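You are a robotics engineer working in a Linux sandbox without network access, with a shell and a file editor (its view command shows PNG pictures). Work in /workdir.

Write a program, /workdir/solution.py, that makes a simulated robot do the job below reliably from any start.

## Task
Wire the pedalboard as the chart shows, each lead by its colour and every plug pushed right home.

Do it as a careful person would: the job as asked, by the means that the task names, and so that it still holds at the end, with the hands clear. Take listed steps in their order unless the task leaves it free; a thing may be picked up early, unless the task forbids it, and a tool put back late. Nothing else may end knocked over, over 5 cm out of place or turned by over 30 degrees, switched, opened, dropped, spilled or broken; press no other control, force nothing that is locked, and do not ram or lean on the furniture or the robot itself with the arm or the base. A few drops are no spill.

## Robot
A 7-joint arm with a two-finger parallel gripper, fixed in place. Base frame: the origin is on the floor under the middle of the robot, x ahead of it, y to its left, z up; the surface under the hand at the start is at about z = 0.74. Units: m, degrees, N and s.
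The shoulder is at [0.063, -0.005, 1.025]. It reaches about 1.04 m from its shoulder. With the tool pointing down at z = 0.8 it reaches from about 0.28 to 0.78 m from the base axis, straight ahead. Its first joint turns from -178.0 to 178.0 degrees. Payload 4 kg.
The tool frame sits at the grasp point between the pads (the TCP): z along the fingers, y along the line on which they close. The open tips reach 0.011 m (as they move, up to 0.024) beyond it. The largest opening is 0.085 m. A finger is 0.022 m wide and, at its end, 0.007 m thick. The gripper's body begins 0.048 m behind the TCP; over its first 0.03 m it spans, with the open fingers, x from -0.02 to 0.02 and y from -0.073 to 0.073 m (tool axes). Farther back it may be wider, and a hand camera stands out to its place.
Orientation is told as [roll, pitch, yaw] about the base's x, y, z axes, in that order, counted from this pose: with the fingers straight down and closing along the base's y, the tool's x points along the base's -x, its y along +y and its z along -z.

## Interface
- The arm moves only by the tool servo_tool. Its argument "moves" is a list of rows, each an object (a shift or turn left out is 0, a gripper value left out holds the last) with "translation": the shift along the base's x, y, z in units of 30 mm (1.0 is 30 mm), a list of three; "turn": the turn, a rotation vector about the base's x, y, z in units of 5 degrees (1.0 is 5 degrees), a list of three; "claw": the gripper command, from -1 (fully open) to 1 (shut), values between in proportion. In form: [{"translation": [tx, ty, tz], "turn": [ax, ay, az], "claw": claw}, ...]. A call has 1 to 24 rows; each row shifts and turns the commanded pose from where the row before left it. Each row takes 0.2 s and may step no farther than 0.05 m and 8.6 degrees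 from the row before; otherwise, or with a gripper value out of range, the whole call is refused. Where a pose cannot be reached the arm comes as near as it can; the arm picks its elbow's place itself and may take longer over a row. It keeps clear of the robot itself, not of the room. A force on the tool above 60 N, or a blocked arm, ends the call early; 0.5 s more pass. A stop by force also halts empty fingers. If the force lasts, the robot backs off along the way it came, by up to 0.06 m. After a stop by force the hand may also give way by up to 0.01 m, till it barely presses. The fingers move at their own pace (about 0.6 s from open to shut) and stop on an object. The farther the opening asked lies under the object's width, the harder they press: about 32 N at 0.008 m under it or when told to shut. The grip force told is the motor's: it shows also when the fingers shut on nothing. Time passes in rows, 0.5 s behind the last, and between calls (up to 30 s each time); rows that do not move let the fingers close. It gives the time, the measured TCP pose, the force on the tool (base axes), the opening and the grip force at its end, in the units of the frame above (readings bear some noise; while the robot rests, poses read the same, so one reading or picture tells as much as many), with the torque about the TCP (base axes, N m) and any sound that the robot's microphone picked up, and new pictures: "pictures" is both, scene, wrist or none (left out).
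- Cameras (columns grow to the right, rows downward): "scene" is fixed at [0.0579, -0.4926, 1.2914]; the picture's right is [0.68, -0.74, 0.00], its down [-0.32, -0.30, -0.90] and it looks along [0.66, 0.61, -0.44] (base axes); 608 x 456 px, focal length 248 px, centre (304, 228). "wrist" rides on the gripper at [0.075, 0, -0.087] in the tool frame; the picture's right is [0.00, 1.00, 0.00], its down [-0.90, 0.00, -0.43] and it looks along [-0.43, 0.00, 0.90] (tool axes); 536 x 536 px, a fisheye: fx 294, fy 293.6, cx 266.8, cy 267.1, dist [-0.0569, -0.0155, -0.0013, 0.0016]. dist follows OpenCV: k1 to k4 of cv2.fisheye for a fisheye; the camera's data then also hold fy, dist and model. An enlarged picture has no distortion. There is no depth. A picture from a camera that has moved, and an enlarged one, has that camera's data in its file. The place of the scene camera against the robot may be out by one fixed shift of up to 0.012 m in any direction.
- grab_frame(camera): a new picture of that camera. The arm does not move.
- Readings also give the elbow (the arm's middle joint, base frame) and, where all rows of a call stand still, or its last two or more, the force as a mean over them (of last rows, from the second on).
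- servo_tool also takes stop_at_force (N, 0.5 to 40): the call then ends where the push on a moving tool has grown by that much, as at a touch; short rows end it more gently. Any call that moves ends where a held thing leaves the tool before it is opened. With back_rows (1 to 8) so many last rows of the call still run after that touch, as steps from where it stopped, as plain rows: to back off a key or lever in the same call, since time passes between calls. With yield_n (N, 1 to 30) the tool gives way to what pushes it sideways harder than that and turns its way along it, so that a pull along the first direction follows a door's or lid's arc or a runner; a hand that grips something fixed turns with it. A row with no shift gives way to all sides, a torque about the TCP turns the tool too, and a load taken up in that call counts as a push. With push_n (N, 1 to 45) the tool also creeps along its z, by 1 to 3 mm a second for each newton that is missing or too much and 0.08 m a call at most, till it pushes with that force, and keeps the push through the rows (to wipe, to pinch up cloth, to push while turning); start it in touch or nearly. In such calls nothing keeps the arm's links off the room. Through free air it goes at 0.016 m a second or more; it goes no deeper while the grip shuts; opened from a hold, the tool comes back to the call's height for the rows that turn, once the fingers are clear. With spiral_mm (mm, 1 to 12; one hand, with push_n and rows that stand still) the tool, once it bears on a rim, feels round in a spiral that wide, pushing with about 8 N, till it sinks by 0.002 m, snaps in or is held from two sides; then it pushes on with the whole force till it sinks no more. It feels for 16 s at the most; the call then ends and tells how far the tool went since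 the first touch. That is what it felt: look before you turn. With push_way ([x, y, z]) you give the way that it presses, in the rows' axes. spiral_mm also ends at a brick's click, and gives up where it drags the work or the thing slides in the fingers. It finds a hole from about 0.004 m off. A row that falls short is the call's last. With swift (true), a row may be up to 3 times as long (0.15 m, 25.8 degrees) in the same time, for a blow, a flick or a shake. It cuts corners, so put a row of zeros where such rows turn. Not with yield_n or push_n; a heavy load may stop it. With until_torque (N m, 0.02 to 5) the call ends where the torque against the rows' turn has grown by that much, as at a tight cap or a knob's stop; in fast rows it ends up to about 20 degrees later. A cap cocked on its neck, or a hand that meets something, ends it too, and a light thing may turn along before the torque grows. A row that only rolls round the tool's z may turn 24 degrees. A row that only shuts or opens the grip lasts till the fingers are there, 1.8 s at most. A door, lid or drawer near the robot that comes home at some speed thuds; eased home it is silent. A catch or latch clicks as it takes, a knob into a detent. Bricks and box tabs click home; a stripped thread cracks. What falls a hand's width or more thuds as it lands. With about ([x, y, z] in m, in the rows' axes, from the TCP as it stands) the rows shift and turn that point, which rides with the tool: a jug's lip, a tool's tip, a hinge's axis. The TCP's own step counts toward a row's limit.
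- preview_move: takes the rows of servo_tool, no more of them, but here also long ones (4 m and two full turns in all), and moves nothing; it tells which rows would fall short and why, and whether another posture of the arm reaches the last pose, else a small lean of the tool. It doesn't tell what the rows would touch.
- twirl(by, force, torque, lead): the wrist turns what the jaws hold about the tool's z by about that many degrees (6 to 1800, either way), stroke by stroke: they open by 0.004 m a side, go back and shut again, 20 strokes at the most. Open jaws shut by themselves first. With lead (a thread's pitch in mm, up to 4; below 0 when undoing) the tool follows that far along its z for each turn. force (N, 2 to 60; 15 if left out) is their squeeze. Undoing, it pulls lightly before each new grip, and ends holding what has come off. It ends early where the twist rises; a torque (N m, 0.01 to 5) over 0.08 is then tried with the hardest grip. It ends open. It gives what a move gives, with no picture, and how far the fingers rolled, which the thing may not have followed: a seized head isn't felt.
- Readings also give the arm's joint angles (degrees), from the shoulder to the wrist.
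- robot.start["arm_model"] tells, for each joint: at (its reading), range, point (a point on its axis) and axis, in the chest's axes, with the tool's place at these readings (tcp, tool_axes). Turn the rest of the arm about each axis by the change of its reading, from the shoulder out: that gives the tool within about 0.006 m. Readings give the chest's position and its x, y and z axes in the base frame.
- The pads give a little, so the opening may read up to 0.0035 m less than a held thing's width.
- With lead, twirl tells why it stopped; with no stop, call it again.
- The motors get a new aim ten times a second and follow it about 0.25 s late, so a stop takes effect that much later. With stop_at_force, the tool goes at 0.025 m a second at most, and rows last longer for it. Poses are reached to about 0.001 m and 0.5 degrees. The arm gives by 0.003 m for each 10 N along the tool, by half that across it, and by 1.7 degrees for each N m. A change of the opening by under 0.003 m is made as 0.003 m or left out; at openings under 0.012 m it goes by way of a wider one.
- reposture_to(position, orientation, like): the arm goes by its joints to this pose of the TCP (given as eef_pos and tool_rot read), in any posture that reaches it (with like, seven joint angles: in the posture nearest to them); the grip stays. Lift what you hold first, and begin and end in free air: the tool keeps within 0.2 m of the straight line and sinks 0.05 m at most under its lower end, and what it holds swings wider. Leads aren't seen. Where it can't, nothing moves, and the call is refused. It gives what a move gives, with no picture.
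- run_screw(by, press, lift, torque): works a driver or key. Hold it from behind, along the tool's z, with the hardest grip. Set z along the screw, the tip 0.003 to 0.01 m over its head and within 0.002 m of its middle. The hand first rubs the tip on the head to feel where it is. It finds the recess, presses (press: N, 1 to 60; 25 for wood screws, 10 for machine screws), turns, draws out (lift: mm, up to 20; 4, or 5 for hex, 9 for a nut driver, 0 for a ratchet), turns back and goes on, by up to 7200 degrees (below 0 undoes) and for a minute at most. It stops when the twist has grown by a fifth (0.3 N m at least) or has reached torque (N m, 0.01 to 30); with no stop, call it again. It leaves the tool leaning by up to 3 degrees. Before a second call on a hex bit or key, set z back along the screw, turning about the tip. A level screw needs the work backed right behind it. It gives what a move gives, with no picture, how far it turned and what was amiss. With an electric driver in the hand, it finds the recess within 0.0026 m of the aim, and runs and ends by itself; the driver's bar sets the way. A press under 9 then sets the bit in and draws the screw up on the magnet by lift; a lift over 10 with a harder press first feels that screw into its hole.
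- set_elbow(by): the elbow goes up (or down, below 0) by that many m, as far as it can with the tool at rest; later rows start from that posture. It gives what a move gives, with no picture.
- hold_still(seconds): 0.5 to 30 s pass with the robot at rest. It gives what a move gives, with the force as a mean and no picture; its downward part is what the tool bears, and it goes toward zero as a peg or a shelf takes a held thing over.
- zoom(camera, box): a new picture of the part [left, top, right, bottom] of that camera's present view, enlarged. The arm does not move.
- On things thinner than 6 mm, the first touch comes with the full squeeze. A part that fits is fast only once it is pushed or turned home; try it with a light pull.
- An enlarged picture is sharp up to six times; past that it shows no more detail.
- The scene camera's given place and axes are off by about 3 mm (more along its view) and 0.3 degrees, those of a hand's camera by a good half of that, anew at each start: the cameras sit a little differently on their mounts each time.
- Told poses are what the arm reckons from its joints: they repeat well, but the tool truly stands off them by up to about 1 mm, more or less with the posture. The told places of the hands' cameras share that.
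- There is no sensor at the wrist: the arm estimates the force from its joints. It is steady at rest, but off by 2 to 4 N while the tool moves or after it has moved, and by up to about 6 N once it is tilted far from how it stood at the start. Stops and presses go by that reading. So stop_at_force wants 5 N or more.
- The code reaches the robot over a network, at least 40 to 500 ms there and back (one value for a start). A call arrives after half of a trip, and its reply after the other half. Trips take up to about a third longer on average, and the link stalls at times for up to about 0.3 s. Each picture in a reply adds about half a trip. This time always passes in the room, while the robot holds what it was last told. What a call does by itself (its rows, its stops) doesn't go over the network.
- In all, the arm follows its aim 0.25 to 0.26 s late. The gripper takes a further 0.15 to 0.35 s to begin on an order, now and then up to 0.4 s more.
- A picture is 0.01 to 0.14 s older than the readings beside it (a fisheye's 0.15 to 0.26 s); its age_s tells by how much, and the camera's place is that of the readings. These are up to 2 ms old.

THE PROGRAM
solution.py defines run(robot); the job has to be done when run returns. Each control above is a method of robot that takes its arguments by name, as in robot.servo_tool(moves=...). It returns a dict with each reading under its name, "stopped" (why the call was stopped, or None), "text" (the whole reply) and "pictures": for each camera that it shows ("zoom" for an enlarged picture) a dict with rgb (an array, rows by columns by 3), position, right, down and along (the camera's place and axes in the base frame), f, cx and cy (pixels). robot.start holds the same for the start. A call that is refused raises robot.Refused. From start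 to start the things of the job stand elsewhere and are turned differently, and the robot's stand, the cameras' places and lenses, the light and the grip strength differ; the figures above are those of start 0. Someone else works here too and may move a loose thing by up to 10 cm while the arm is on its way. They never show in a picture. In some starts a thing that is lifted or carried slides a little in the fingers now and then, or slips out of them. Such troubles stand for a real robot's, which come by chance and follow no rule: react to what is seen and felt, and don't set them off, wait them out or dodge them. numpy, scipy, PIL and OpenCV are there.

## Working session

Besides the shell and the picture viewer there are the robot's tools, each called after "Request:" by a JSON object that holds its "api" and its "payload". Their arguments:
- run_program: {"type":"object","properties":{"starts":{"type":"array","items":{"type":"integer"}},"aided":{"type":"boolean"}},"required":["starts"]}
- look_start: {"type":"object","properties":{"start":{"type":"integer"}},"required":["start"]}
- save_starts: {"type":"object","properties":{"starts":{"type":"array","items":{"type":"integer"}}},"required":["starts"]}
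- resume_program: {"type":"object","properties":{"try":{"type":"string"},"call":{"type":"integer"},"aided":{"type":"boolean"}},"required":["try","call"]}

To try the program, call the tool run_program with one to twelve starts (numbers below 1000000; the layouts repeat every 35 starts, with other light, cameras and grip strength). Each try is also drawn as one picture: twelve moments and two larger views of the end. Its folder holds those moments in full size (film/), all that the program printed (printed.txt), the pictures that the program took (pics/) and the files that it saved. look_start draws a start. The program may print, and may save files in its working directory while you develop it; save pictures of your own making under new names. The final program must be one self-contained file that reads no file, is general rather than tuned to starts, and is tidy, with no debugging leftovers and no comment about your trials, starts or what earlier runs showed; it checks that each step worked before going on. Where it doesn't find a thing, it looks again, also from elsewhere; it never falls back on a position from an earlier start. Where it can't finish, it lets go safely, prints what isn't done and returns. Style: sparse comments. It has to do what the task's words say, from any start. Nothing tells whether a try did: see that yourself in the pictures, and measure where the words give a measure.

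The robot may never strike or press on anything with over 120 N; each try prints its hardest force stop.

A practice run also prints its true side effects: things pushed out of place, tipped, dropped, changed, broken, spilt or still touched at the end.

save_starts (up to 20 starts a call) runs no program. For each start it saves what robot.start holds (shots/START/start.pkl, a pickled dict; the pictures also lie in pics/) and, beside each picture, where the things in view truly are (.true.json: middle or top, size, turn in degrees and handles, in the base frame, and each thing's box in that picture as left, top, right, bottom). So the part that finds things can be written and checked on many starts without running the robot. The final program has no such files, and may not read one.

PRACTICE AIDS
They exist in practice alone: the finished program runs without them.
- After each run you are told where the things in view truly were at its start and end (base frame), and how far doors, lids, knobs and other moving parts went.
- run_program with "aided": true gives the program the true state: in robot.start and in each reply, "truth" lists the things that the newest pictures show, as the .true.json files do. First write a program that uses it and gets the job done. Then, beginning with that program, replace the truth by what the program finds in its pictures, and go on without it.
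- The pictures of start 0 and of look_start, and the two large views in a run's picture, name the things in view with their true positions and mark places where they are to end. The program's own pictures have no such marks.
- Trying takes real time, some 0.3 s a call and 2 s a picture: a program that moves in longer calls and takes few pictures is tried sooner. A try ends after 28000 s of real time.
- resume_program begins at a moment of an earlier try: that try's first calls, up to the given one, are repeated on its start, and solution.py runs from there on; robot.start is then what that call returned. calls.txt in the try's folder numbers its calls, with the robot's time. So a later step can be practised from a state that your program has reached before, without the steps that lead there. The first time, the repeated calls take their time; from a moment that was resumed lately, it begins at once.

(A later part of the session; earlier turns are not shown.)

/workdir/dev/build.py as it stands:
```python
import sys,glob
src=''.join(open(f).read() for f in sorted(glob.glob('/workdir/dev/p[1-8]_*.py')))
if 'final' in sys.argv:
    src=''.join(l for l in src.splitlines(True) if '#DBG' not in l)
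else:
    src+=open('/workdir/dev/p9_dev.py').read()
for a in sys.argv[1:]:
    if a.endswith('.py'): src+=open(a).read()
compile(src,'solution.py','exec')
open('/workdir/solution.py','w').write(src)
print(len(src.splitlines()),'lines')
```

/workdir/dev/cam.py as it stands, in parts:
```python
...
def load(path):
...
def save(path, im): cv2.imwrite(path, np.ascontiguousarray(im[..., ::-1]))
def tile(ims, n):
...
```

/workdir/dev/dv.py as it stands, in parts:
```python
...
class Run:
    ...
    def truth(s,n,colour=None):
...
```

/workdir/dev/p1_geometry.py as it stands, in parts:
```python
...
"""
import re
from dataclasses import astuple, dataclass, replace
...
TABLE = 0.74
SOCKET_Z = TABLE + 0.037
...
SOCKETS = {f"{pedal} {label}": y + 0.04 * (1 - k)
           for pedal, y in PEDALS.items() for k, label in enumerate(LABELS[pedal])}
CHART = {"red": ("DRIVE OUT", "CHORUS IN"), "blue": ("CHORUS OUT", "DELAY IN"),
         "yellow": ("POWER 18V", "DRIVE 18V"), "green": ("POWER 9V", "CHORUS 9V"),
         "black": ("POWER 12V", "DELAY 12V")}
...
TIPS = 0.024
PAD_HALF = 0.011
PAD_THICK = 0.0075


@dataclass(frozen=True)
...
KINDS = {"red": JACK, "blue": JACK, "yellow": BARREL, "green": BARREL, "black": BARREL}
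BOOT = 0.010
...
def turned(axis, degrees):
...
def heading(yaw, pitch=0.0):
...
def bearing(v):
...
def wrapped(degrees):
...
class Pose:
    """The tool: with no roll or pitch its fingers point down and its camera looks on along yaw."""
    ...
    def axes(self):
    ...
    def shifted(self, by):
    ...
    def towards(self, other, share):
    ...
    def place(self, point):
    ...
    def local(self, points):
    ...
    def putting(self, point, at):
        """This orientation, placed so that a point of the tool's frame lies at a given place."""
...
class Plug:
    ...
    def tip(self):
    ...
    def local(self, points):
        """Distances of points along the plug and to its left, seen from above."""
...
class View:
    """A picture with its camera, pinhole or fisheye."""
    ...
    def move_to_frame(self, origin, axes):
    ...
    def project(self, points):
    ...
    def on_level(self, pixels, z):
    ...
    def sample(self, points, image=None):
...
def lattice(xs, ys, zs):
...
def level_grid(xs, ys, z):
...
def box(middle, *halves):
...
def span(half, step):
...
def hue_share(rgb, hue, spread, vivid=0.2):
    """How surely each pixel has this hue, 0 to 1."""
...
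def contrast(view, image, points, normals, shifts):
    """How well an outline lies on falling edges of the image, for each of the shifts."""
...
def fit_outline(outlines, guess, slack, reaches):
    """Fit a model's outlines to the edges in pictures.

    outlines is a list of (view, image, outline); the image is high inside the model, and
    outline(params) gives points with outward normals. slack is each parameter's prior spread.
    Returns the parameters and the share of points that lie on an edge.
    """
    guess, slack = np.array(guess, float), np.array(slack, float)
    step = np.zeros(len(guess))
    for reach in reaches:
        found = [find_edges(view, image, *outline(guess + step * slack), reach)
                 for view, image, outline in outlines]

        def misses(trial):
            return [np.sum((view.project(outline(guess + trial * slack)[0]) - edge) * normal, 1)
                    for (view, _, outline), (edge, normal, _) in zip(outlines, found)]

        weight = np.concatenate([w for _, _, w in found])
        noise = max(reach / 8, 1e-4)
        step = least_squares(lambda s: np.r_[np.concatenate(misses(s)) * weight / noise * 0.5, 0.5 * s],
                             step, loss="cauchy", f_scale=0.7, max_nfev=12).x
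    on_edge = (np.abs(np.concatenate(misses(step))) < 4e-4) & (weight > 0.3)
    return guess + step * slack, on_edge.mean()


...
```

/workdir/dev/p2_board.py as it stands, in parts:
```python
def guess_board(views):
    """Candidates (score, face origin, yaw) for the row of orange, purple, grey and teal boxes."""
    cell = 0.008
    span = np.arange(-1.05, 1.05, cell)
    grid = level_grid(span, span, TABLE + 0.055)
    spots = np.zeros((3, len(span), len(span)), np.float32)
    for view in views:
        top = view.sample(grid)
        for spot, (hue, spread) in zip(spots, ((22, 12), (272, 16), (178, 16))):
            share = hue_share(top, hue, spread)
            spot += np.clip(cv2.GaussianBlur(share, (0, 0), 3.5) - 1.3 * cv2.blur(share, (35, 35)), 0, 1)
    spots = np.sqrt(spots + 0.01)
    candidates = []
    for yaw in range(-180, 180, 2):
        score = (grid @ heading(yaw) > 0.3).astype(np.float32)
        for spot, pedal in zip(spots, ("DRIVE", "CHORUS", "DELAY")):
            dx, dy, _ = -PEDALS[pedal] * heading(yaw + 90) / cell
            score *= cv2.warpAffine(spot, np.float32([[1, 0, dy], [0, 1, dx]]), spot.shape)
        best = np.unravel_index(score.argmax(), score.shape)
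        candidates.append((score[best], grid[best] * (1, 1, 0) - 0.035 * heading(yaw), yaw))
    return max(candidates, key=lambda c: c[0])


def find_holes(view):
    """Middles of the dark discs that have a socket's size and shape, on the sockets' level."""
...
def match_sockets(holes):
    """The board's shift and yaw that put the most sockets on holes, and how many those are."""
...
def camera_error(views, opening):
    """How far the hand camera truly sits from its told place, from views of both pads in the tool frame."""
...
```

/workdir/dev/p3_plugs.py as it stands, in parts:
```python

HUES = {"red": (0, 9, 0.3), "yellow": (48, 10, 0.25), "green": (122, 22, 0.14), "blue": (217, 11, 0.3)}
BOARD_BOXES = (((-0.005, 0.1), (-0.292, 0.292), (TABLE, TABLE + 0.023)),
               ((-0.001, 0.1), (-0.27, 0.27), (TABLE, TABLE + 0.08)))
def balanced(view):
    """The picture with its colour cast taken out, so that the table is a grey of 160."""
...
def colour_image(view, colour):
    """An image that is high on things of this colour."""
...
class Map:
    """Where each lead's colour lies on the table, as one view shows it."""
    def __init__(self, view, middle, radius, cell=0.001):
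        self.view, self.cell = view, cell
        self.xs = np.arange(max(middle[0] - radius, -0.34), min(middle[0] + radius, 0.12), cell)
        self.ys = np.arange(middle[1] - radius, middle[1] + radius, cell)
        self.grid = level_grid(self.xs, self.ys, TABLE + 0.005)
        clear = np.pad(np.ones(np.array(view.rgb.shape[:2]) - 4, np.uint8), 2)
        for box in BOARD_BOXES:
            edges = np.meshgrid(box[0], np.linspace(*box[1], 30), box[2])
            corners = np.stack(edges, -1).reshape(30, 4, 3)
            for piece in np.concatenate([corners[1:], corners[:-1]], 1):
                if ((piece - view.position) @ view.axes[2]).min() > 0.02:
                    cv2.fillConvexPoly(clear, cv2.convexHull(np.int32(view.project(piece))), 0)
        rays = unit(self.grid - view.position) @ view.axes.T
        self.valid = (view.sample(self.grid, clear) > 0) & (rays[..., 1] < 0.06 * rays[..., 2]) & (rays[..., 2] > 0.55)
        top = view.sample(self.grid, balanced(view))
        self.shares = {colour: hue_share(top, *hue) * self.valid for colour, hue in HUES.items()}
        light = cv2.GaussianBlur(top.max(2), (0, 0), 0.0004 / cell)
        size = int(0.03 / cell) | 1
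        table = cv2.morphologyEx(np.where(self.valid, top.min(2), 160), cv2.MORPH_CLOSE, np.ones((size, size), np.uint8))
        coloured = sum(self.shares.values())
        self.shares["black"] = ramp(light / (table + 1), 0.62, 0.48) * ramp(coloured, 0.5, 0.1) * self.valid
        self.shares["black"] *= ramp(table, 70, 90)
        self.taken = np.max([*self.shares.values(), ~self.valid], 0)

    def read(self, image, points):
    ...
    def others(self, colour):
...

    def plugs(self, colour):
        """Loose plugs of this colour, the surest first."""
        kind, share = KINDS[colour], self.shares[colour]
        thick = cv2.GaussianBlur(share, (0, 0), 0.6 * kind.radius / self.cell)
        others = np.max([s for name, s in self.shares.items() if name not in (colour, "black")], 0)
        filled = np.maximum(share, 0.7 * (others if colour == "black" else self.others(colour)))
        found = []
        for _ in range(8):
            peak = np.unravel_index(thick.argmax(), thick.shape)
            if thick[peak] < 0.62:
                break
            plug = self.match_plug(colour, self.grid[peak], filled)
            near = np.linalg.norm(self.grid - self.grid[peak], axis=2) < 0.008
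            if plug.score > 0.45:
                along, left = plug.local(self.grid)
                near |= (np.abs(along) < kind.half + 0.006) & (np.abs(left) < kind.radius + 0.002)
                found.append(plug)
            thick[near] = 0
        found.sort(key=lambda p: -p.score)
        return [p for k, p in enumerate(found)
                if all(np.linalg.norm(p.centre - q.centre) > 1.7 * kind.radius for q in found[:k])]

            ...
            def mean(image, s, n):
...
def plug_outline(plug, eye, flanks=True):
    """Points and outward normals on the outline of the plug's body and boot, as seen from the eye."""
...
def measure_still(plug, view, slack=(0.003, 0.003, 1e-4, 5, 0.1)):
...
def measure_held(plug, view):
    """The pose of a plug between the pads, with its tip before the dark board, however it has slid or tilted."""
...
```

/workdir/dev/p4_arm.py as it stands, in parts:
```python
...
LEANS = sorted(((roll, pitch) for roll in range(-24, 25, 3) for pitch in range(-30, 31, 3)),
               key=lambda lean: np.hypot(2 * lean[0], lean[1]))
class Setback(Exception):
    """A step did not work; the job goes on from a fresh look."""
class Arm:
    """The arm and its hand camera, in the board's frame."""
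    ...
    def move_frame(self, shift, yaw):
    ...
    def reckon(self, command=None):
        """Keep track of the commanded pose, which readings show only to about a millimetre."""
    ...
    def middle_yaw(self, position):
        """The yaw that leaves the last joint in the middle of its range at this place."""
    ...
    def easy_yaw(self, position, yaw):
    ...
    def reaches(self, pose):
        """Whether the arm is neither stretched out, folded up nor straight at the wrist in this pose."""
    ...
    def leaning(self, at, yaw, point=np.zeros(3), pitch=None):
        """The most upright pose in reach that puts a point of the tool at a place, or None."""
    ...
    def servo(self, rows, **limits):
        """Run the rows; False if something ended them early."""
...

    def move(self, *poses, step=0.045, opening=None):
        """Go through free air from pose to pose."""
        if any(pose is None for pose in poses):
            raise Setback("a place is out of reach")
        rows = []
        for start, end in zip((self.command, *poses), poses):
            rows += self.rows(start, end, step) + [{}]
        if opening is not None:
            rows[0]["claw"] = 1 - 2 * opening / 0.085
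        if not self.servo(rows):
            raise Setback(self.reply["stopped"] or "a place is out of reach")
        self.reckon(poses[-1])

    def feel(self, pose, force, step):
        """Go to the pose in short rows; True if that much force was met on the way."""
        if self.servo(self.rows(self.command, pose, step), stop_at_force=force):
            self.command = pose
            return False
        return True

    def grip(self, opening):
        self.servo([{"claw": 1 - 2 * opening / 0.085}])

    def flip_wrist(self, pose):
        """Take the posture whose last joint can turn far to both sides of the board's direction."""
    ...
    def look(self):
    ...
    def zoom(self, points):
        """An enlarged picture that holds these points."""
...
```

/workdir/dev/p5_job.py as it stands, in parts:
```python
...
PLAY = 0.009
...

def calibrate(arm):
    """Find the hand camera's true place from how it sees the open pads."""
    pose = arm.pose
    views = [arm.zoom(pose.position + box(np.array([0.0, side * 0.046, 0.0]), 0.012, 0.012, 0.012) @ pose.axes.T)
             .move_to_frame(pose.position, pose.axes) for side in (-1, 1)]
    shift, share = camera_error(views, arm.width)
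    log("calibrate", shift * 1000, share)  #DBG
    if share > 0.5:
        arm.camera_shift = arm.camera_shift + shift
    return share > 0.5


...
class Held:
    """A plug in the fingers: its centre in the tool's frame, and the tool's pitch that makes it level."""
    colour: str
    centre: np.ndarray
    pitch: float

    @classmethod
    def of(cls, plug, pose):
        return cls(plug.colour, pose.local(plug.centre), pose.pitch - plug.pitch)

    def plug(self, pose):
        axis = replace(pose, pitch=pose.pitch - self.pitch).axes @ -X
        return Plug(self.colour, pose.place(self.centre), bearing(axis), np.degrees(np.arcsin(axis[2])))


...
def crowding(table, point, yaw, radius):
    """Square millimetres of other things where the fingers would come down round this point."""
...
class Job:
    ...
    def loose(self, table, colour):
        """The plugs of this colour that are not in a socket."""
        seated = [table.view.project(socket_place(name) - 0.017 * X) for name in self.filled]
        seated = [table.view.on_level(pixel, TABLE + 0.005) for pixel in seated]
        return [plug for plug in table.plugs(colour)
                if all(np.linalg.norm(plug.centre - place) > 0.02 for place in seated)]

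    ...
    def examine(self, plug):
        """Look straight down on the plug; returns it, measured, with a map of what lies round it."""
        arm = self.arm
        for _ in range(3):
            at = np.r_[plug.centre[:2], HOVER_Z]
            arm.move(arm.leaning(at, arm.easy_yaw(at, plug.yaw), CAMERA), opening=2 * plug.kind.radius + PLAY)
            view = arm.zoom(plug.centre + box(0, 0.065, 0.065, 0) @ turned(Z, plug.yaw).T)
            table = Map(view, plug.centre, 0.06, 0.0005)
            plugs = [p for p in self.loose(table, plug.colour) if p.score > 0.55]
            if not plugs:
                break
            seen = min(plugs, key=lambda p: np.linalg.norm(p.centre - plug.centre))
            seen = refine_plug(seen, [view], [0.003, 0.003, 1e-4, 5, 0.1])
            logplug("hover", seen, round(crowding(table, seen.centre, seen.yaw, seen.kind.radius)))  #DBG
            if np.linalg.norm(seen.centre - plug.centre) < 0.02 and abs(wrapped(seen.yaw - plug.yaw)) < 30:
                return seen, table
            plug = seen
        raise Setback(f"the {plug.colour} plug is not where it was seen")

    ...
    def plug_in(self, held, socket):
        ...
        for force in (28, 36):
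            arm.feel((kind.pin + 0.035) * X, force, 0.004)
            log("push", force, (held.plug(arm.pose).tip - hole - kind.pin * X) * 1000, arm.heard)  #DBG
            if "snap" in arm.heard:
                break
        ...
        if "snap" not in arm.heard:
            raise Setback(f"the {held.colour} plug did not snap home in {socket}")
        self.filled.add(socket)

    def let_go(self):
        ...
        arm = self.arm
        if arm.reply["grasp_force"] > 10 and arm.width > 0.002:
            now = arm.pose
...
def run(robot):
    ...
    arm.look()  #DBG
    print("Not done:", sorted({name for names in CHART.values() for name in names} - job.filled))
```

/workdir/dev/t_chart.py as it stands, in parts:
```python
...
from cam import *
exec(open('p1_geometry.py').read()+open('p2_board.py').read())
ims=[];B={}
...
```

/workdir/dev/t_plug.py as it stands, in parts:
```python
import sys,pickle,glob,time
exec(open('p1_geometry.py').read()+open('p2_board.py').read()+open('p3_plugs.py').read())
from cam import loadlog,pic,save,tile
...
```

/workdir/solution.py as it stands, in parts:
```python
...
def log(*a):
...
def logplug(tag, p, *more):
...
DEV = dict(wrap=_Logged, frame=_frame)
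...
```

```bash
cd /workdir/dev && python3 - <<'E'
import json,glob,numpy as np,pickle
from dv import *
G=pickle.load(open('guess.pkl','rb'))
print(type(G), G[0] if not isinstance(G,dict) else list(G.items())[0])
out={c:[] for c in CHART}
for s in range(35):
    T=json.load(open(f'/workdir/shots/{s}/pics/000_scene.true.json'))
    T=T if isinstance(T,list) else T['things']
    for c in CHART:
        L=[t for t in T if t['name'].startswith(c) and 'lead' in t['name']]
        P=[t for t in T if t['name'].startswith(c) and 'plug' in t['name']]
        if L and len(P)==2:
            a,b=[np.array(p['centre'])[:2] for p in P]
            h=heading(P[0]['yaw']+90)[:2]
            C=np.array(L[0]['corners'])[:,:2]
            depth=np.max(np.abs((C-(a+b)/2)@h))
            out[c].append((depth,np.linalg.norm(a-b)))
for c in out:
    o=np.array(out[c]);print(c,len(o),'depth',np.percentile(o[:,0],[0,25,50,75,100])*1000,'gap',np.percentile(o[:,1],[0,50,100])*1000, 'L',np.percentile(2*o[:,0]+0.57*o[:,1],[0,25,50,75,100])*1000)
names=set()
for s in range(35):
  for cam in ('scene','wrist'):
    T=json.load(open(f'/workdir/shots/{s}/pics/000_{cam}.true.json'))
    names|={t['name'] for t in (T if isinstance(T,list) else T['things'])}
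print(names)
E
```

```text
<class 'dict'> (0, (np.float32(1.2996393), array([0.56, 0.15, 0.  ]), 0))
red 35 depth [131.37 131.92 132.56 133.25 135.42] gap [58.82 64.01 64.78] L [299.29 300.42 301.15 302.58 307.13]
blue 33 depth [165.31 165.91 166.21 166.54 167.27] gap [53.45 64.08 67.2 ] L [362.88 368.16 368.71 369.78 372.84]
yellow 35 depth [164.96 176.47 176.76 176.88 177.82] gap [30.46 63.79 68.47] L [357.35 389.33 389.83 390.25 391.9 ]
green 34 depth [139.05 139.73 140.08 140.44 142.96] gap [63.41 63.95 64.85] L [314.36 315.87 316.56 317.42 322.84]
black 34 depth [128.39 128.91 129.28 130.3  131.05] gap [60.75 63.95 64.76] L [293.24 294.27 294.96 296.88 298.36]
{'red jack plug', 'pick tin', 'black power plug', 'blue jack plug', 'red patch lead', 'yellow power lead', 'yellow power plug', 'boxed pickup', 'wiring chart', 'green power lead', 'black power lead', 'green power plug', 'white parts box wall top', 'blue patch lead', 'white parts box inner wall'}
```

```bash
cd /workdir/dev && cp p5_job.py /tmp/p5_old.py && python3 - <<'E'
import re
s=open('p2_board.py').read()
s=s.replace('''    span = np.arange(-1.05, 1.05, cell)
    grid = level_grid(span, span, TABLE + 0.055)
    spots = np.zeros((3, len(span), len(span)), np.float32)''','''    grid = level_grid(span(1.05, cell), span(1.05, cell), TABLE + 0.055)
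    spots = np.zeros((3, *grid.shape[:2]), np.float32)''')
s=s.replace('"""Candidates (score, face origin, yaw) for the row of orange, purple, grey and teal boxes."""','"""The rough origin and yaw of the row of orange, purple, grey and teal boxes."""')
s=s.replace("return max(candidates, key=lambda c: c[0])","return max(candidates, key=lambda c: c[0])[1:]")
open('p2_board.py','w').write(s)

s=open('p3_plugs.py').read()
s=s.replace('''        for box in BOARD_BOXES:
            edges = np.meshgrid(box[0], np.linspace(*box[1], 30), box[2])
''','''        for xs, ys, zs in BOARD_BOXES:
            edges = np.meshgrid(xs, np.linspace(*ys, 30), zs)
''')
s=s.replace('''    def plugs(self, colour):
''','''    def crowding(self, point, yaw, radius):
        """Square millimetres of things where the fingers would come down on either side of this point."""
        lefts = np.arange(radius + 0.0025, radius + PLAY / 2 + PAD_THICK + 0.001, 0.001)
        patch = lattice(span(0.012, 0.001), np.r_[lefts, -lefts], 0)
        return self.read(self.taken, point + patch @ turned(Z, yaw).T).sum()

    def trace(self, colour, start, yaw, length):
        """Points along a cord, as far as it can be followed from a start, under other cords too."""
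        own = cv2.GaussianBlur(self.shares[colour], (0, 0), 0.001 / self.cell)
        worth = np.maximum(own, 0.5 * self.others(colour))
        turns = np.radians(span(12, 6))
        paths, yaws, scores = np.array([[start[:2]]]), np.radians([yaw]), np.zeros(1)
        for _ in range(int(length / CORD_STEP)):
            yaws = np.add.outer(yaws, turns).ravel()
            paths = np.repeat(paths, len(turns), 0)
            ends = paths[:, -1] + CORD_STEP * np.c_[np.cos(yaws), np.sin(yaws)]
            scores = np.add.outer(scores, -4 * turns ** 2).ravel() + self.read(worth, ends)
            order = np.argsort(-scores)
            distinct = np.unique(np.c_[ends / 0.001, yaws / 0.1][order].round(), axis=0, return_index=True)[1]
            keep = order[np.sort(distinct)[:300]]
            paths, yaws, scores = np.concatenate([paths, ends[:, None]], 1)[keep], yaws[keep], scores[keep]
        seen = np.cumsum(self.read(own, paths[0]) - 0.3).argmax() + 1
        return np.c_[paths[0], np.full(len(paths[0]), TABLE)][:seen]

    def plugs(self, colour):
''')
s=s.replace('''HUES = {''','''CORD_STEP = 0.004
HUES = {''')
s+='''

def measure_plugged(colour, hole, view):
    """The plug that sticks in this hole, however far, or None."""
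    kind, image = KINDS[colour], colour_image(view, colour)
    home = Plug(colour, hole - kind.half * X, 0.0)
    shifts = lattice(np.arange(-kind.pin, 0.002, 0.0005), span(0.002, 0.0005), 0)
    best = contrast(view, image, *plug_outline(home, view.position), shifts).argmax()
    plug = measure_still(replace(home, centre=home.centre + shifts[best]), view, (0.001, 0.001, 1e-4, 2, 2))
    body = view.sample(plug.centre + lattice(span(0.01, 0.001), span(0.002, 0.001), 0)[None], balanced(view))
    coloured = hue_share(body, *HUES[colour]) if colour in HUES else body.max(2) < 100
    return plug if plug.score > 0.5 and coloured.mean() > 0.5 and abs(plug.tip[1] - hole[1]) < 0.004 else None
'''
open('p3_plugs.py','w').write(s)

s=open('p1_geometry.py').read()
s=s.replace("PAD_THICK = 0.0075\n","PAD_THICK = 0.0075\nPLAY = 0.009\n")
open('p1_geometry.py','w').write(s)

s=open('p4_arm.py').read()
s=s.replace('''    def move(self, *poses, step=0.045, opening=None):
        """Go through free air from pose to pose."""''','''    def move(self, *poses, step=0.045, opening=None, **limits):
        """Go through free air from pose to pose."""''')
s=s.replace('''        if not self.servo(rows):
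            raise Setback(self.reply["stopped"] or "a place is out of reach")''','''        if not self.servo(rows, **limits):
            raise Setback(self.reply["stopped"] or "a place is out of reach")''')
s=s.replace('''    def grip(self, opening):''','''    def press_in(self):
        """Push towards the board, feeling round for the hole."""
        self.servo([{}] * 4, push_n=25, push_way=self.frame[:, 0].tolist(), spiral_mm=5)
        self.reckon()

    def grip(self, opening):''')
open('p4_arm.py','w').write(s)
E
cat > p5_steps.py <<'E'


CAMERA = np.array([0.075, 0.0, -0.087])
SURVEY_Z = TABLE + 0.317
HOVER_Z = TABLE + 0.22
CARRY = 0.07
ARCH = 0.19
HOLD_AT = -0.002
CORD_RADIUS = 0.0025
TAUT = 15


def socket_place(name):
    return np.array([0.0, SOCKETS[name], SOCKET_Z])


def look_from(arm, x, y, z=SURVEY_Z, yaw=0, opening=None):
    at = np.array([x, y, z])
    arm.move(arm.leaning(at, arm.easy_yaw(at, yaw), CAMERA), opening=opening)


def calibrate(arm):
    """Find the hand camera's true place from how it sees the open pads."""
    pose = arm.pose
    views = [arm.zoom(pose.position + box(side * 0.046 * Y, 0.012, 0.012, 0.012) @ pose.axes.T)
             .move_to_frame(pose.position, pose.axes) for side in (-1, 1)]
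    shift, share = camera_error(views, arm.width)
    log("calibrate", shift * 1000, share)  #DBG
    if share > 0.5:
        arm.camera_shift = arm.camera_shift + shift
    return share > 0.5


def find_sockets(arm):
    """From over the board, set the frame by the row of sockets; False if they aren't there."""
    holes = []
    calibrated = arm.camera_shift.any() or calibrate(arm)
    for side in (-1, 1):
        look_from(arm, -0.16, 0.14 * side)
        calibrated = calibrated or calibrate(arm)
        for y in (0.07 * side, 0.21 * side):
            holes += find_holes(arm.zoom(box(np.array([0, y, SOCKET_Z]), 0.02, 0.075, 0.02)))
    count, shift, yaw = match_sockets(holes)
    log("board", count, shift, yaw)  #DBG
    if count >= 7:
        arm.move_frame(shift, yaw)
    DEV["frame"](arm.origin, arm.frame)  #DBG
    return count >= 7


def find_board(arm):
    views = [arm.view(picture) for picture in arm.robot.start["pictures"].values()]
    for _ in range(3):
        arm.move_frame(*guess_board([view.move_to_frame(arm.origin, arm.frame) for view in map(copy, views)]))
        arm.flip_wrist(Pose(np.array([-0.22, 0, 0.98]), 0))
        arm.move(arm.pose)
        if find_sockets(arm):
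            return
        arm.origin, arm.frame = np.zeros(3), np.eye(3)
        arm.reckon()
        views = [View(arm.robot.grab_frame(camera="scene")["pictures"]["scene"])]
        for turn in (-120, 120, 0):
            arm.move(replace(arm.command, yaw=arm.middle_yaw(arm.command.position) + turn))
            views.append(arm.look())
    raise Setback("the pedalboard was not found")


@dataclass
class Held:
    """A plug in the fingers: its centre in the tool's frame, and the tool's pitch that makes it level."""
    colour: str
    centre: np.ndarray
    pitch: float

    @classmethod
    def of(cls, plug, pose):
        return cls(plug.colour, pose.local(plug.centre), pose.pitch - plug.pitch)

    def plug(self, pose):
        axis = replace(pose, pitch=pose.pitch - self.pitch).axes @ -X
        return Plug(self.colour, pose.place(self.centre), bearing(axis), np.degrees(np.arcsin(axis[2])))


def grasps(arm, point, yaw, radius, pitch=0, floor=TABLE):
    """Poses in reach whose pads close on a point with their lowest corner just off the floor, the best first."""
    corners = box(TIPS * Z, PAD_HALF - 0.002, radius + PLAY / 2 + PAD_THICK - 0.002, 0)
    for roll, lean in LEANS:
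        pose = Pose(point, arm.easy_yaw(point, yaw), roll, pitch + lean)
        height = floor + 0.0015 - (corners @ pose.axes[2]).min()
        pose = pose.shifted(pose.axes[:, 2] * (height - point[2]) / pose.axes[2, 2])
        if pose.pitch <= 30 and arm.reaches(pose) and arm.reaches(pose.shifted(CARRY * Z)):
            yield pose


def near_board(point, yaw):
    """Whether the hand would meet the board on its way down to this point."""
    across, along, _ = np.abs(heading(yaw + 90))
    return point[0] + 0.055 * across + 0.025 * along > 0


def come_down(arm, pose, radius):
    """Lower the open fingers to the pose; False if they land on something."""
    near, above = (pose.shifted(-gap * pose.axes[:, 2]) for gap in (0.018, 0.06))
    arm.move(above.shifted(max(0, arm.command.position[2] - above.position[2]) * Z), above, near,
             step=0.025, opening=2 * radius + PLAY)
    arm.feel(pose, 8, 0.004)
    log("down", (arm.pose.position - pose.position) * 1000)  #DBG
    return arm.pose.position[2] - pose.position[2] < 0.005


def rise(arm, opening):
    """Open the fingers and draw them up and away."""
    arm.grip(opening)
    arm.reckon()
    now = arm.command
    arm.move(now.shifted(-max(0, TABLE + 0.11 - now.position[2]) * now.axes[:, 2]), step=0.02)


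def lay_down(arm):
    """Lower what the fingers hold to the table, and leave it."""
    now, width = arm.command, arm.width
    arm.move(now.shifted(min(0, TABLE + TIPS + 0.03 - now.position[2]) * Z), step=0.015)
    arm.feel(arm.command.shifted((TABLE + TIPS + 0.002 - arm.command.position[2]) * Z), 8, 0.005)
    rise(arm, width + PLAY + 0.002)


def aim(arm, held, tip):
    """The pose that holds the plug level, pointing at the board, with its tip at this place; or None."""
    kind = KINDS[held.colour]
    home = arm.leaning(tip * (0, 1, 1) + 0.005 * X, 0, held.centre, held.pitch)
    return home and home.putting(held.centre, tip - (kind.half + kind.pin) * X)


def standoff(arm, held, socket):
    """The pose before a socket from which the camera sees the pin's tip against the dark board."""
    hole = socket_place(socket)
    touching = aim(arm, held, hole)
    if touching is None:
        raise Setback(f"{socket} is out of reach")
    forward, _, down = np.abs(hole - touching.place(CAMERA))
    return touching.shifted(-min(0.005 + 0.022 * forward / down, 0.05) * X)


def carry(arm, held, end, other_end, anchored):
    """Take the plug over in an arch that keeps its cord off the other leads."""
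    start = arm.command
    path = [start.shifted(CARRY * Z)]
    for share in np.linspace(0, 1, 6):
        pose = start.towards(end, share)
        at = pose.place(held.centre)
        at[2] = TABLE + np.sqrt(max(ARCH ** 2 - np.sum((at - other_end)[:2] ** 2), CARRY ** 2))
        pose = pose.putting(held.centre, at)
        path.append(pose if arm.reaches(pose) else arm.leaning(at, pose.yaw, held.centre))
    path = [pose for pose in path if pose] + [end.shifted(0.04 * Z), end]
    arm.move(*path, step=0.02, **({"stop_at_force": TAUT} if anchored else {}))


def sight(arm, held, socket):
    """Before the socket, measure how the plug sits in the fingers and where the hole is."""
    kind, hole = KINDS[held.colour], socket_place(socket)
    for _ in range(3):
        if abs(arm.width - 2 * kind.radius) > 0.0015:
            raise Setback(f"the {held.colour} plug has slipped")
        expected = held.plug(arm.pose)
        view = arm.zoom(np.r_[box(expected.centre, kind.half + 0.018, 0.012, 0.01), box(hole, 0, 0.012, 0.012)])
        seen = measure_held(expected, view)
        logplug("expect", expected)  #DBG
        logplug("in hand", seen)  #DBG
        if seen.score < 0.5:
            raise Setback(f"the {held.colour} plug does not sit well in the fingers")
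        tilted = abs(seen.pitch - expected.pitch) > 4.5
        plug = replace(expected, pitch=seen.pitch if tilted else expected.pitch)
        held = Held.of(replace(plug, centre=plug.centre + seen.tip - plug.tip), arm.pose)
        if not tilted:
            break
        arm.move(standoff(arm, held, socket), step=0.01)
    holes = [found for found in find_holes(view) if np.linalg.norm(found - hole) < 0.005]
    log("hole", [(h - hole) * 1000 for h in holes])  #DBG
    return held, (holes[0] if holes else hole)


def finger_room(pose, held):
    """How far the fingers stay from the pedal's face when the plug is home."""
    fronts = np.array([pose.place(np.array([-PAD_HALF, 0, z])) for z in (TIPS, TIPS - 0.035)])
    return held.plug(pose).at(KINDS[held.colour].half)[0] - fronts[:, 0].max()


def plug_in(arm, held, socket):
    """From before the socket, push the plug in till it snaps home."""
    kind = KINDS[held.colour]
    for _ in range(3):
        held, hole = sight(arm, held, socket)
        start = aim(arm, held, hole - 0.003 * X)
        log("room", start and finger_room(start, held) * 1000, held.pitch)  #DBG
        if start and finger_room(start, held) < 0.001:
            raise Setback(f"the {held.colour} plug sits too deep in the fingers")
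        arm.move(start, step=0.01)
        heard = len(arm.heard)
        arm.press_in()
        log("pressed", (held.plug(arm.pose).tip - hole - kind.pin * X) * 1000, arm.heard[heard:])  #DBG
        if "snap" not in arm.heard[heard:] and held.plug(arm.pose).tip[0] > hole[0] + 0.004:
            arm.feel(arm.command.shifted((kind.pin + 0.01) * X), 18, 0.003)
            log("pushed", (held.plug(arm.pose).tip - hole - kind.pin * X) * 1000, arm.heard[heard:])  #DBG
        if "snap" in arm.heard[heard:]:
            return rise(arm, 2 * kind.radius + PLAY)
        arm.move(start, standoff(arm, held, socket), step=0.01)
    raise Setback(f"the {held.colour} plug did not snap home in {socket}")


def best_pinch(arm, table, colour, line, radii, wanted):
    """The index of the clearest spot on a line, near the wanted one, with the pose that pinches it."""
    yaws = [bearing(way) for way in -np.gradient(line, axis=0)]
    hidden = 1 - np.convolve(table.read(table.shares[colour], line), np.ones(7) / 7, "same")
    costs = [table.crowding(line[k], yaws[k], radii[k]) + 250 * hidden[k] + 1000 * near_board(line[k], yaws[k])
             + (2 * (k - wanted) if k > wanted else 6 * (wanted - k)) for k in range(len(line))]
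    log("pinch costs", wanted, np.round(costs).astype(int))  #DBG
    for k in np.argsort(costs):
        pose = next(grasps(arm, line[k], yaws[k], radii[k]), None)
        if pose and costs[k] < 1000 and line[k][0] > -0.265:
            yield k, pose


def clear_place(arm, table, colour, start, overhang, anchor):
    """The pose that lays a pinched lead down with its plug on the clearest part of the table."""
    free = 1 - np.maximum(table.taken - 0.5 * table.shares[colour], 0)
    places = lattice(np.arange(-0.21, -0.084, 0.01), np.arange(-0.33, 0.331, 0.01), TABLE)
    options = []
    for yaw in start.yaw + span(40, 20):
        patch = lattice(span(0.035, 0.003), span(0.027, 0.003), 0) @ turned(Z, yaw).T
        pinches = places - overhang * heading(yaw)
        costs = (1 - table.read(free, places[:, None] + patch).mean(1)
                 + 0.25 * np.linalg.norm(pinches - start.position, axis=1)
                 + 3e-4 * abs(yaw - start.yaw) + 2e-4 * abs(yaw)
                 + 2 * np.maximum(pinches[:, 0] + 0.07, 0) + 2 * np.maximum(-0.26 - pinches[:, 0], 0))
        if anchor is not None:
            costs += 2 * np.maximum(np.linalg.norm(pinches - anchor, axis=1) - 0.21 + overhang, 0)
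        options += [(costs[k], pinches[k], yaw) for k in costs.argsort()[:40]]
    for _, pinch, yaw in sorted(options, key=lambda option: option[0]):
        pose = next(grasps(arm, pinch, yaw, CORD_RADIUS), None)
        if pose and abs(pose.yaw - yaw) < 1:
            return pose
    raise Setback("there is no clear place in reach")
E
git -C /workdir status >/dev/null 2>&1; mv p5_job.py /tmp/; cat > p6_job.py <<'E'


ORDER = ("black", "red", "yellow", "green", "blue")
COLOURS = {socket: colour for colour, sockets in CHART.items() for socket in sockets}


class Job:
    def __init__(self, arm):
        self.arm = arm
        self.filled = set()
        self.seen_at = {}
        self.mistaken = []
        self.setbacks = 0

    def loose(self, table, colour):
        """The plugs of this colour that are not in a socket."""
        seated = [table.view.project(socket_place(name) - 0.017 * X) for name in self.filled]
        seated = [table.view.on_level(pixel, TABLE + 0.005) for pixel in seated]
        return [plug for plug in table.plugs(colour) if plug.centre[0] > -0.285 and abs(plug.centre[1]) < 0.43
                and all(np.linalg.norm(plug.centre - place) > 0.02 for place in seated)]

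    def survey(self, y):
        look_from(self.arm, -0.16, y)
        return Map(self.arm.look(), (-0.14, y), 0.28)

    def find(self, colour, count):
        """Look from ever more places till so many loose plugs of this colour are plainly seen."""
        found = []
        first = np.clip(self.seen_at.get(colour, 0.0), -0.3, 0.3)
        for y in (first, *sorted((-0.3, -0.15, 0.0, 0.15, 0.3), key=lambda y: abs(abs(y - first) - 0.12))):
            table = self.survey(y)
            for other, share in table.shares.items():
                spots = table.grid[(share > 0.5) & (table.grid[..., 0] > -0.25)]
                if other not in self.seen_at and len(spots) > 300:
                    self.seen_at[other] = np.median(spots[:, 1])
            plugs = [plug for plug in self.loose(table, colour)
                     if all(np.linalg.norm(plug.centre - spot) > 0.012 for spot in self.mistaken)]
            for plug in plugs:  #DBG
                logplug("  survey", plug)  #DBG
            found = max(found, plugs[:count], key=lambda plugs: sum(plug.score - 0.4 for plug in plugs))
            if len(found) == count and found[-1].score > 0.68:
                break
        return found

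    def examine(self, plug):
        """Look straight down on the plug; returns it, measured, with a map of what lies round it."""
        arm = self.arm
        for _ in range(3):
            look_from(arm, *plug.centre[:2], HOVER_Z, plug.yaw, 2 * plug.kind.radius + PLAY)
            view = arm.zoom(plug.centre + box(0, 0.065, 0.065, 0) @ turned(Z, plug.yaw).T)
            table = Map(view, plug.centre, 0.06, 0.0005)
            plugs = [seen for seen in self.loose(table, plug.colour) if seen.score > 0.55]
            if not plugs:
                break
            seen = measure_still(min(plugs, key=lambda seen: np.linalg.norm(seen.centre - plug.centre)), view)
            logplug("hover", seen, round(table.crowding(seen.at(HOLD_AT), seen.yaw, seen.kind.radius)))  #DBG
            if np.linalg.norm(seen.centre - plug.centre) < 0.02 and abs(wrapped(seen.yaw - plug.yaw)) < 30:
                return seen, table
            plug = seen
        self.mistaken.append(plug.centre)
        raise Setback(f"the {plug.colour} plug is not where it was seen")

    def pick(self, plug, table, socket):
        """Take the plug by its body; None if something is in the way."""
        arm, kind, point = self.arm, plug.kind, plug.at(HOLD_AT)
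        body = np.array([plug.at(along) for along in span(kind.half + kind.pin, 0.001) + kind.pin / 2])
        cover = table.read(table.others(plug.colour) * table.valid, body[:, None] + span(0.001, 0.001)[:, None] * Z)
        covered = table.read(table.others(plug.colour), np.array([plug.at(s) for s in span(kind.half, 0.001)])).sum()
        log("cover", covered, near_board(point, plug.yaw))  #DBG
        if covered > 2.5 or near_board(point, plug.yaw) or table.crowding(point, plug.yaw, kind.radius) > 150:
            return None
        for pose in grasps(arm, point, plug.yaw, kind.radius, 6 + 6 * min(self.setbacks, 2)):
            home = aim(arm, Held.of(plug, pose), socket_place(socket))
            if pose.pitch >= -3 and home and abs(home.roll) <= 9:
                break
        else:
            return None
        if come_down(arm, pose, kind.radius):
            held = Held.of(plug, arm.pose)
            held.centre[1] = 0
            arm.grip(0)
            if abs(arm.width - 2 * kind.radius) < 0.0012:
                return held
        missed = arm.width < 0.002
        rise(arm, max(arm.width + 0.004, 2 * kind.radius + PLAY))
        if missed:
            raise Setback(f"the {plug.colour} plug was not between the fingers")
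        return None

    def tow(self, colour, plug, anchor):
        """Bring a plug that can't be taken, or isn't seen, into the open by its cord."""
        arm, kind = self.arm, KINDS[colour]
        middle = plug.centre if plug else np.array([-0.14, self.seen_at[colour], TABLE])
        table = self.survey(np.clip(middle[1], -0.3, 0.3))
        if plug:
            rear = kind.half + BOOT
            close = Map(arm.zoom(box(plug.at(-0.04), 0.11, 0.11, 0)), plug.at(-0.04), 0.13, 0.0007)
            alongs = np.arange(kind.half + kind.pin, -rear, -CORD_STEP)
            line = np.r_[[plug.at(along) for along in alongs], close.trace(colour, plug.at(-rear), plug.yaw + 180, 0.1)]
            radii = np.where(np.arange(len(line)) * CORD_STEP < kind.pin + 2 * kind.half + 0.01, kind.radius, CORD_RADIUS)
        else:
            close = table
            boot = table.view.on_level(table.view.project(anchor - (2 * kind.half + BOOT) * X), TABLE + 0.005)
            line = table.trace(colour, boot, 180, 0.34)[::-1]
            radii = np.full(len(line), CORD_RADIUS)
        if len(line) < 8:
            raise Setback(f"the {colour} cord was not found")
        crossings = np.flatnonzero(close.read(close.others(colour), line[:-6]) > 0.6)
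        wanted = max([int((kind.pin + 2 * kind.half + 0.02) / CORD_STEP), *(crossings + 4)])
        spots = list(best_pinch(arm, close, colour, line, radii, wanted))
        if not spots:
            raise Setback(f"the {colour} lead can't be pinched anywhere")
        k, pose = spots[min(3 * (self.setbacks // 2), len(spots) - 1)]
        log("TOW", colour, k, pose.position * 1000, pose.yaw, crossings)  #DBG
        come_down(arm, pose.shifted(-0.002 * Z), radii[k])
        arm.grip(0)
        log("pinched", arm.width * 1000)  #DBG
        if not 0.001 < arm.width < 2 * radii[k] + 0.002:
            rise(arm, arm.width + PLAY)
            raise Setback(f"the fingers did not close on the {colour} lead alone")
        end = clear_place(arm, table, colour, pose, max(k * CORD_STEP - kind.pin - kind.half, 0), anchor)
        log("place", end.position * 1000, end.yaw)  #DBG
        pull = max([0, *(crossings[crossings < k] + 3)]) * CORD_STEP
        drawn = pose.shifted(0.004 * Z - pull * heading(pose.yaw))
        drawn.position[:2] = np.clip(drawn.position[:2], (-0.3, -0.37), (max(pose.position[0], -0.06), 0.35))
        arm.move(drawn, drawn.shifted(CARRY * Z), end.shifted(CARRY * Z + 0.015 * heading(end.yaw)),
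                 end.shifted(0.02 * Z), step=0.02, stop_at_force=TAUT)
        lay_down(arm)
        self.seen_at[colour] = (end.position + 0.03 * heading(end.yaw))[1]
        self.mistaken = []

    def step(self, colour):
        """Seat one more plug of this lead, or clear the way for that."""
        arm = self.arm
        empty = [name for name in CHART[colour] if name not in self.filled]
        anchor = next((socket_place(name) for name in CHART[colour] if name in self.filled), None)
        plugs = self.find(colour, len(empty))
        if not plugs:
            self.mistaken = []
            if anchor is None:
                raise Setback(f"no {colour} plug was found")
            return self.tow(colour, None, anchor)
        middle = np.mean([plug.centre[1] for plug in plugs])
        near, far = (pick(empty, key=lambda name: abs(SOCKETS[name] - middle)) for pick in (min, max))
        plug, other = (pick(plugs, key=lambda plug: abs(plug.centre[1] - SOCKETS[far])) for pick in (min, max))
        socket = far if FAR_FIRST or abs(SOCKETS[far] - other.centre[1]) < 0.3 and colour == "yellow" else near
        log("STEP", colour, socket)  #DBG
        self.seen_at[colour] = plug.centre[1]
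        plug, table = self.examine(plug)
        held = self.pick(plug, table, socket)
        if not held:
            return self.tow(colour, plug, anchor)
        carry(arm, held, standoff(arm, held, socket), other.centre if anchor is None else anchor, anchor is not None)
        self.seen_at[colour] = SOCKETS[socket]
        plug_in(arm, held, socket)
        self.filled.add(socket)
        self.seen_at[colour] = np.clip(other.centre[1], SOCKETS[socket] - 0.22, SOCKETS[socket] + 0.22)
        self.mistaken, self.setbacks = [], 0

    def inspect(self, socket):
        """See whether a plug is right home in this socket; one that is only partly in is plugged in anew."""
        arm, colour, hole = self.arm, COLOURS[socket], socket_place(socket)
        kind = KINDS[colour]
        for side in (-1, 1):
            look_from(arm, -0.08, hole[1] + 0.04 * side, HOVER_Z + 0.01)
            plug = measure_plugged(colour, hole, arm.zoom(box(hole - 0.035 * X, 0.04, 0.02, 0)))
            if plug:
                break
        gap = plug and -plug.at(kind.half)[0]
        log("seat", socket, gap and gap * 1000, plug and plug.score)  #DBG
        if plug and gap < 0.0025 and socket in self.filled:
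            return
        self.filled.discard(socket)
        pose = plug and next(grasps(arm, plug.at(HOLD_AT - 0.001), 0, kind.radius, 6, SOCKET_Z - 0.009), None)
        if pose and come_down(arm, pose, kind.radius):
            held = Held.of(plug, arm.pose)
            arm.grip(0)
            arm.move(standoff(arm, held, socket), step=0.005)
            plug_in(arm, held, socket)
            self.filled.add(socket)

    def let_go(self):
        """Lay down what the fingers hold, away from the board, and bring the hand up."""
        arm = self.arm
        if arm.reply["grasp_force"] > 10 and arm.width > 0.001:
            arm.move(arm.command.shifted(min(0, -0.1 - arm.command.position[0]) * X), step=0.01)
            lay_down(arm)
        else:
            rise(arm, 0.024)

    def attempt(self, action, *arguments):
        try:
            action(*arguments)
        except (Setback, self.arm.robot.Refused) as setback:
            print(f"Trying again: {setback}")
            log("SETBACK", setback)  #DBG
            self.setbacks += 1
            try:
                self.let_go()
            except (Setback, self.arm.robot.Refused):
                self.arm.grip(0.024)

    def wire(self):
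        for _ in range(3):
            for colour in ORDER:
                self.mistaken, self.setbacks = [], 0
                for _ in range(8):
                    if not self.filled.issuperset(CHART[colour]):
                        self.attempt(self.step, colour)
            for socket in sorted(COLOURS, key=SOCKETS.get):
                self.attempt(self.inspect, socket)
            if self.filled.issuperset(COLOURS):
                break


def run(robot):
    robot = DEV["wrap"](robot)  #DBG
    arm = Arm(robot)
    job = Job(arm)
    try:
        find_board(arm)
        job.wire()
        look_from(arm, -0.16, 0)
        arm.look()  #DBG
    except (Setback, robot.Refused) as setback:
        print(setback)
    missing = [f"{colour} in {socket}" for socket, colour in COLOURS.items() if socket not in job.filled]
    print("Not done: " + ", ".join(missing) if missing else "All ten plugs are home.")


FAR_FIRST = False
E
sed -i '/^        body = np.array(\[plug.at(along) for along in span(kind.half + kind.pin/d; /^        cover = table.read(table.others(plug.colour) \* table.valid/d' p6_job.py
sed -i 's/^import re$/import re\nfrom copy import copy/' p1_geometry.py
sed -i 's/^    views = \[arm.view(picture) for picture in arm.robot.start\["pictures"\].values()\]/    views = [View(picture) for picture in arm.robot.start["pictures"].values()]/; s/arm.move_frame(\*guess_board(\[view.move_to_frame(arm.origin, arm.frame) for view in map(copy, views)\]))/arm.move_frame(*guess_board(views))/' p5_steps.py
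sed -i '/^from copy import copy$/d' p1_geometry.py
python3 build.py; python3 -m pyflakes /workdir/solution.py 2>&1 | head
```

```text
1279 lines
python3.13: No module named pyflakes
```

```bash
cd /workdir/dev && wc -l p*.py && cat > /tmp/s.py <<'E'
import sys,time; sys.path.insert(0,'/workdir/dev')
exec(open('/workdir/dev/dv.py').read())
R=Run('009_start16')
ims=[]
for n,col in ((104,'yellow'),(180,'green'),(338,'yellow'),(12,'black')):
    v=R.view(n); T=R.truth(n,col)
    im=cv2.resize(v.rgb,None,fx=1.5,fy=1.5)
    m=Map(v,(-0.14,v.position[1]),0.28)
    for p in m.plugs(col)[:2]:
        t=time.time()
        line=m.trace(col,p.at(-p.kind.half-BOOT),p.yaw+180,0.12)
        print(n,col,p.centre,p.score,len(line),time.time()-t)
        for q in v.project(line): cv2.circle(im,tuple(np.int32(q*1.5+0.25)),1,(255,0,255),-1)
    if n==180:
        kind=KINDS['green'];anchor=socket_place('CHORUS 9V')
        boot = v.on_level(v.project(anchor - (2 * kind.half + BOOT) * X), TABLE + 0.005)
        line=m.trace('green',boot,180,0.34);print(len(line))
        for q in v.project(line): cv2.circle(im,tuple(np.int32(q*1.5+3)),1,(0,255,255),-1)
    ims.append(im[:420])
save('/workdir/pics/a.png',tile(ims,2))
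R=Run('009_start0');v=R.view(377)
for s in COLOURS:
    p=measure_plugged(COLOURS[s],socket_place(s),v); print(s,p and (p.at(p.kind.half)*1000,p.score))
E
python3 /tmp/s.py
```

```text
  253 p1_geometry.py
   91 p2_board.py
  211 p3_plugs.py
  161 p4_arm.py
  242 p5_steps.py
  229 p6_job.py
   92 p9_dev.py
 1279 total
104 yellow [-0.1  -0.01  0.75] 0.816448 31 0.03133082389831543
104 yellow [-0.08 -0.01  0.75] 0.74921864 31 0.029920578002929688
180 green [-0.1  -0.13  0.75] 0.85012263 31 0.02955913543701172
86
338 yellow [-0.06  0.    0.75] 0.7716701 31 0.03217482566833496
338 yellow [-0.06 -0.01  0.75] 0.589834 31 0.03148174285888672
12 black [-0.08  0.22  0.75] 0.93545985 20 0.030188560485839844
12 black [-0.09  0.16  0.75] 0.89741725 31 0.0312192440032959
DRIVE OUT (array([  2.3 , 169.66, 776.35]), np.float64(0.7222222222222222))
CHORUS IN (array([  0.19, 110.59, 773.84]), np.float64(1.0))
CHORUS OUT (array([ -0.29,  29.24, 773.24]), np.float64(0.8888888888888888))
DELAY IN None
POWER 18V (array([ -0.57, -30.76, 775.05]), np.float64(0.9722222222222222))
DRIVE 18V (array([  1.81, 209.97, 777.24]), np.float64(0.8333333333333334))
POWER 9V (array([ -0.93, -71.44, 774.3 ]), np.float64(0.8611111111111112))
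CHORUS 9V (array([ -0.26,  70.19, 774.36]), np.float64(0.9444444444444444))
POWER 12V (array([  -0.27, -111.07,  774.93]), np.float64(0.8333333333333334))
DELAY 12V (array([   1.87, -210.31,  777.14]), np.float64(0.75))
```

View /workdir/pics/a.png

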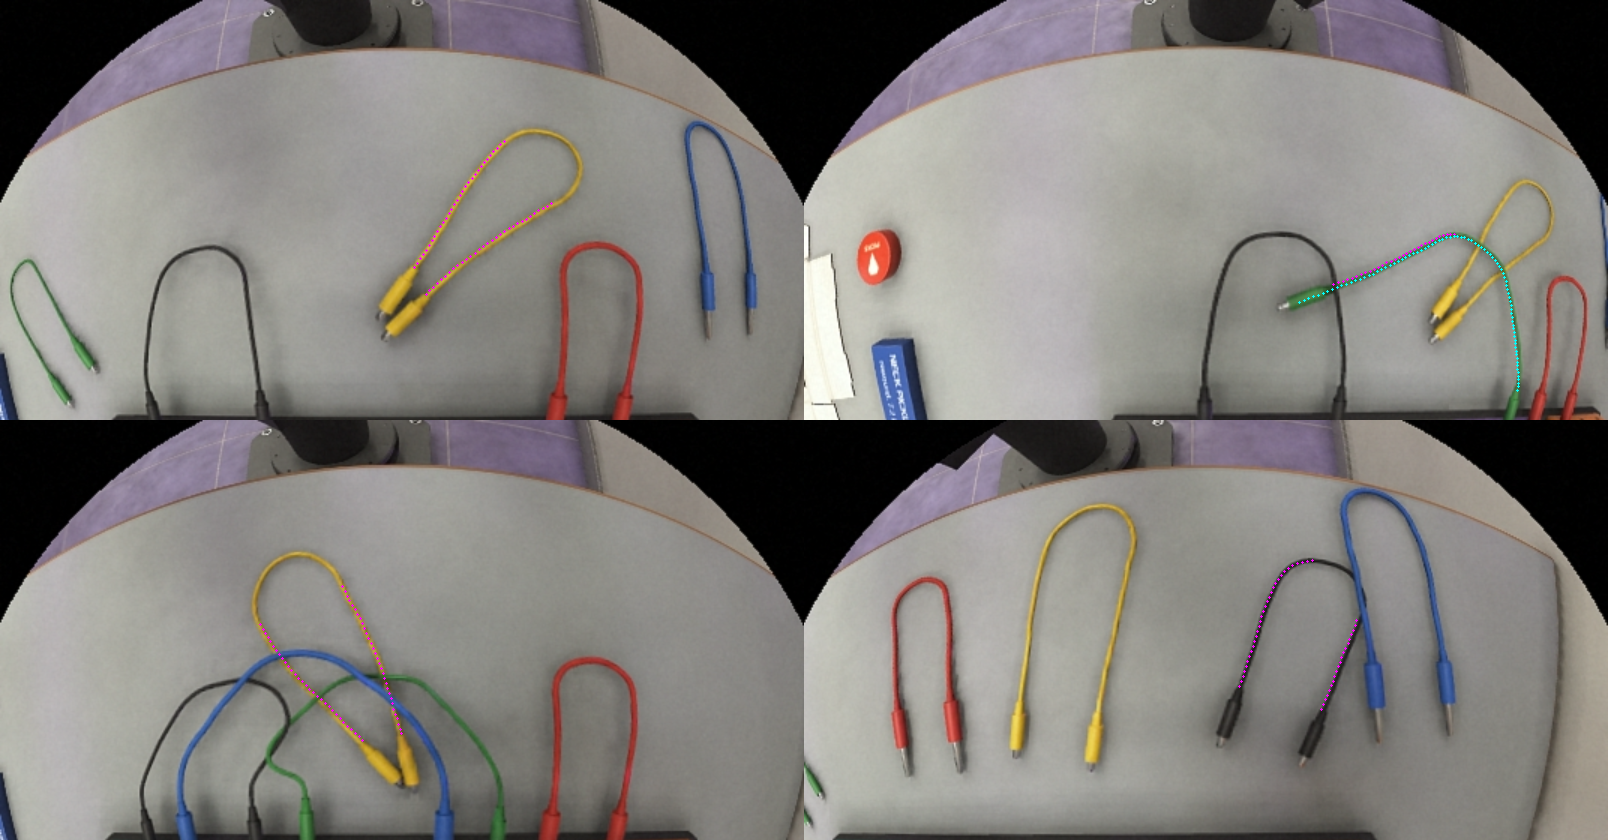

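```bash
cd /workdir/dev && sed -i 's/view, (0.001, 0.001, 1e-4, 2, 2))/view, (0.001, 0.001, 1e-6, 2, 0.001))/' p3_plugs.py && python3 build.py
```

```text
1279 lines
```

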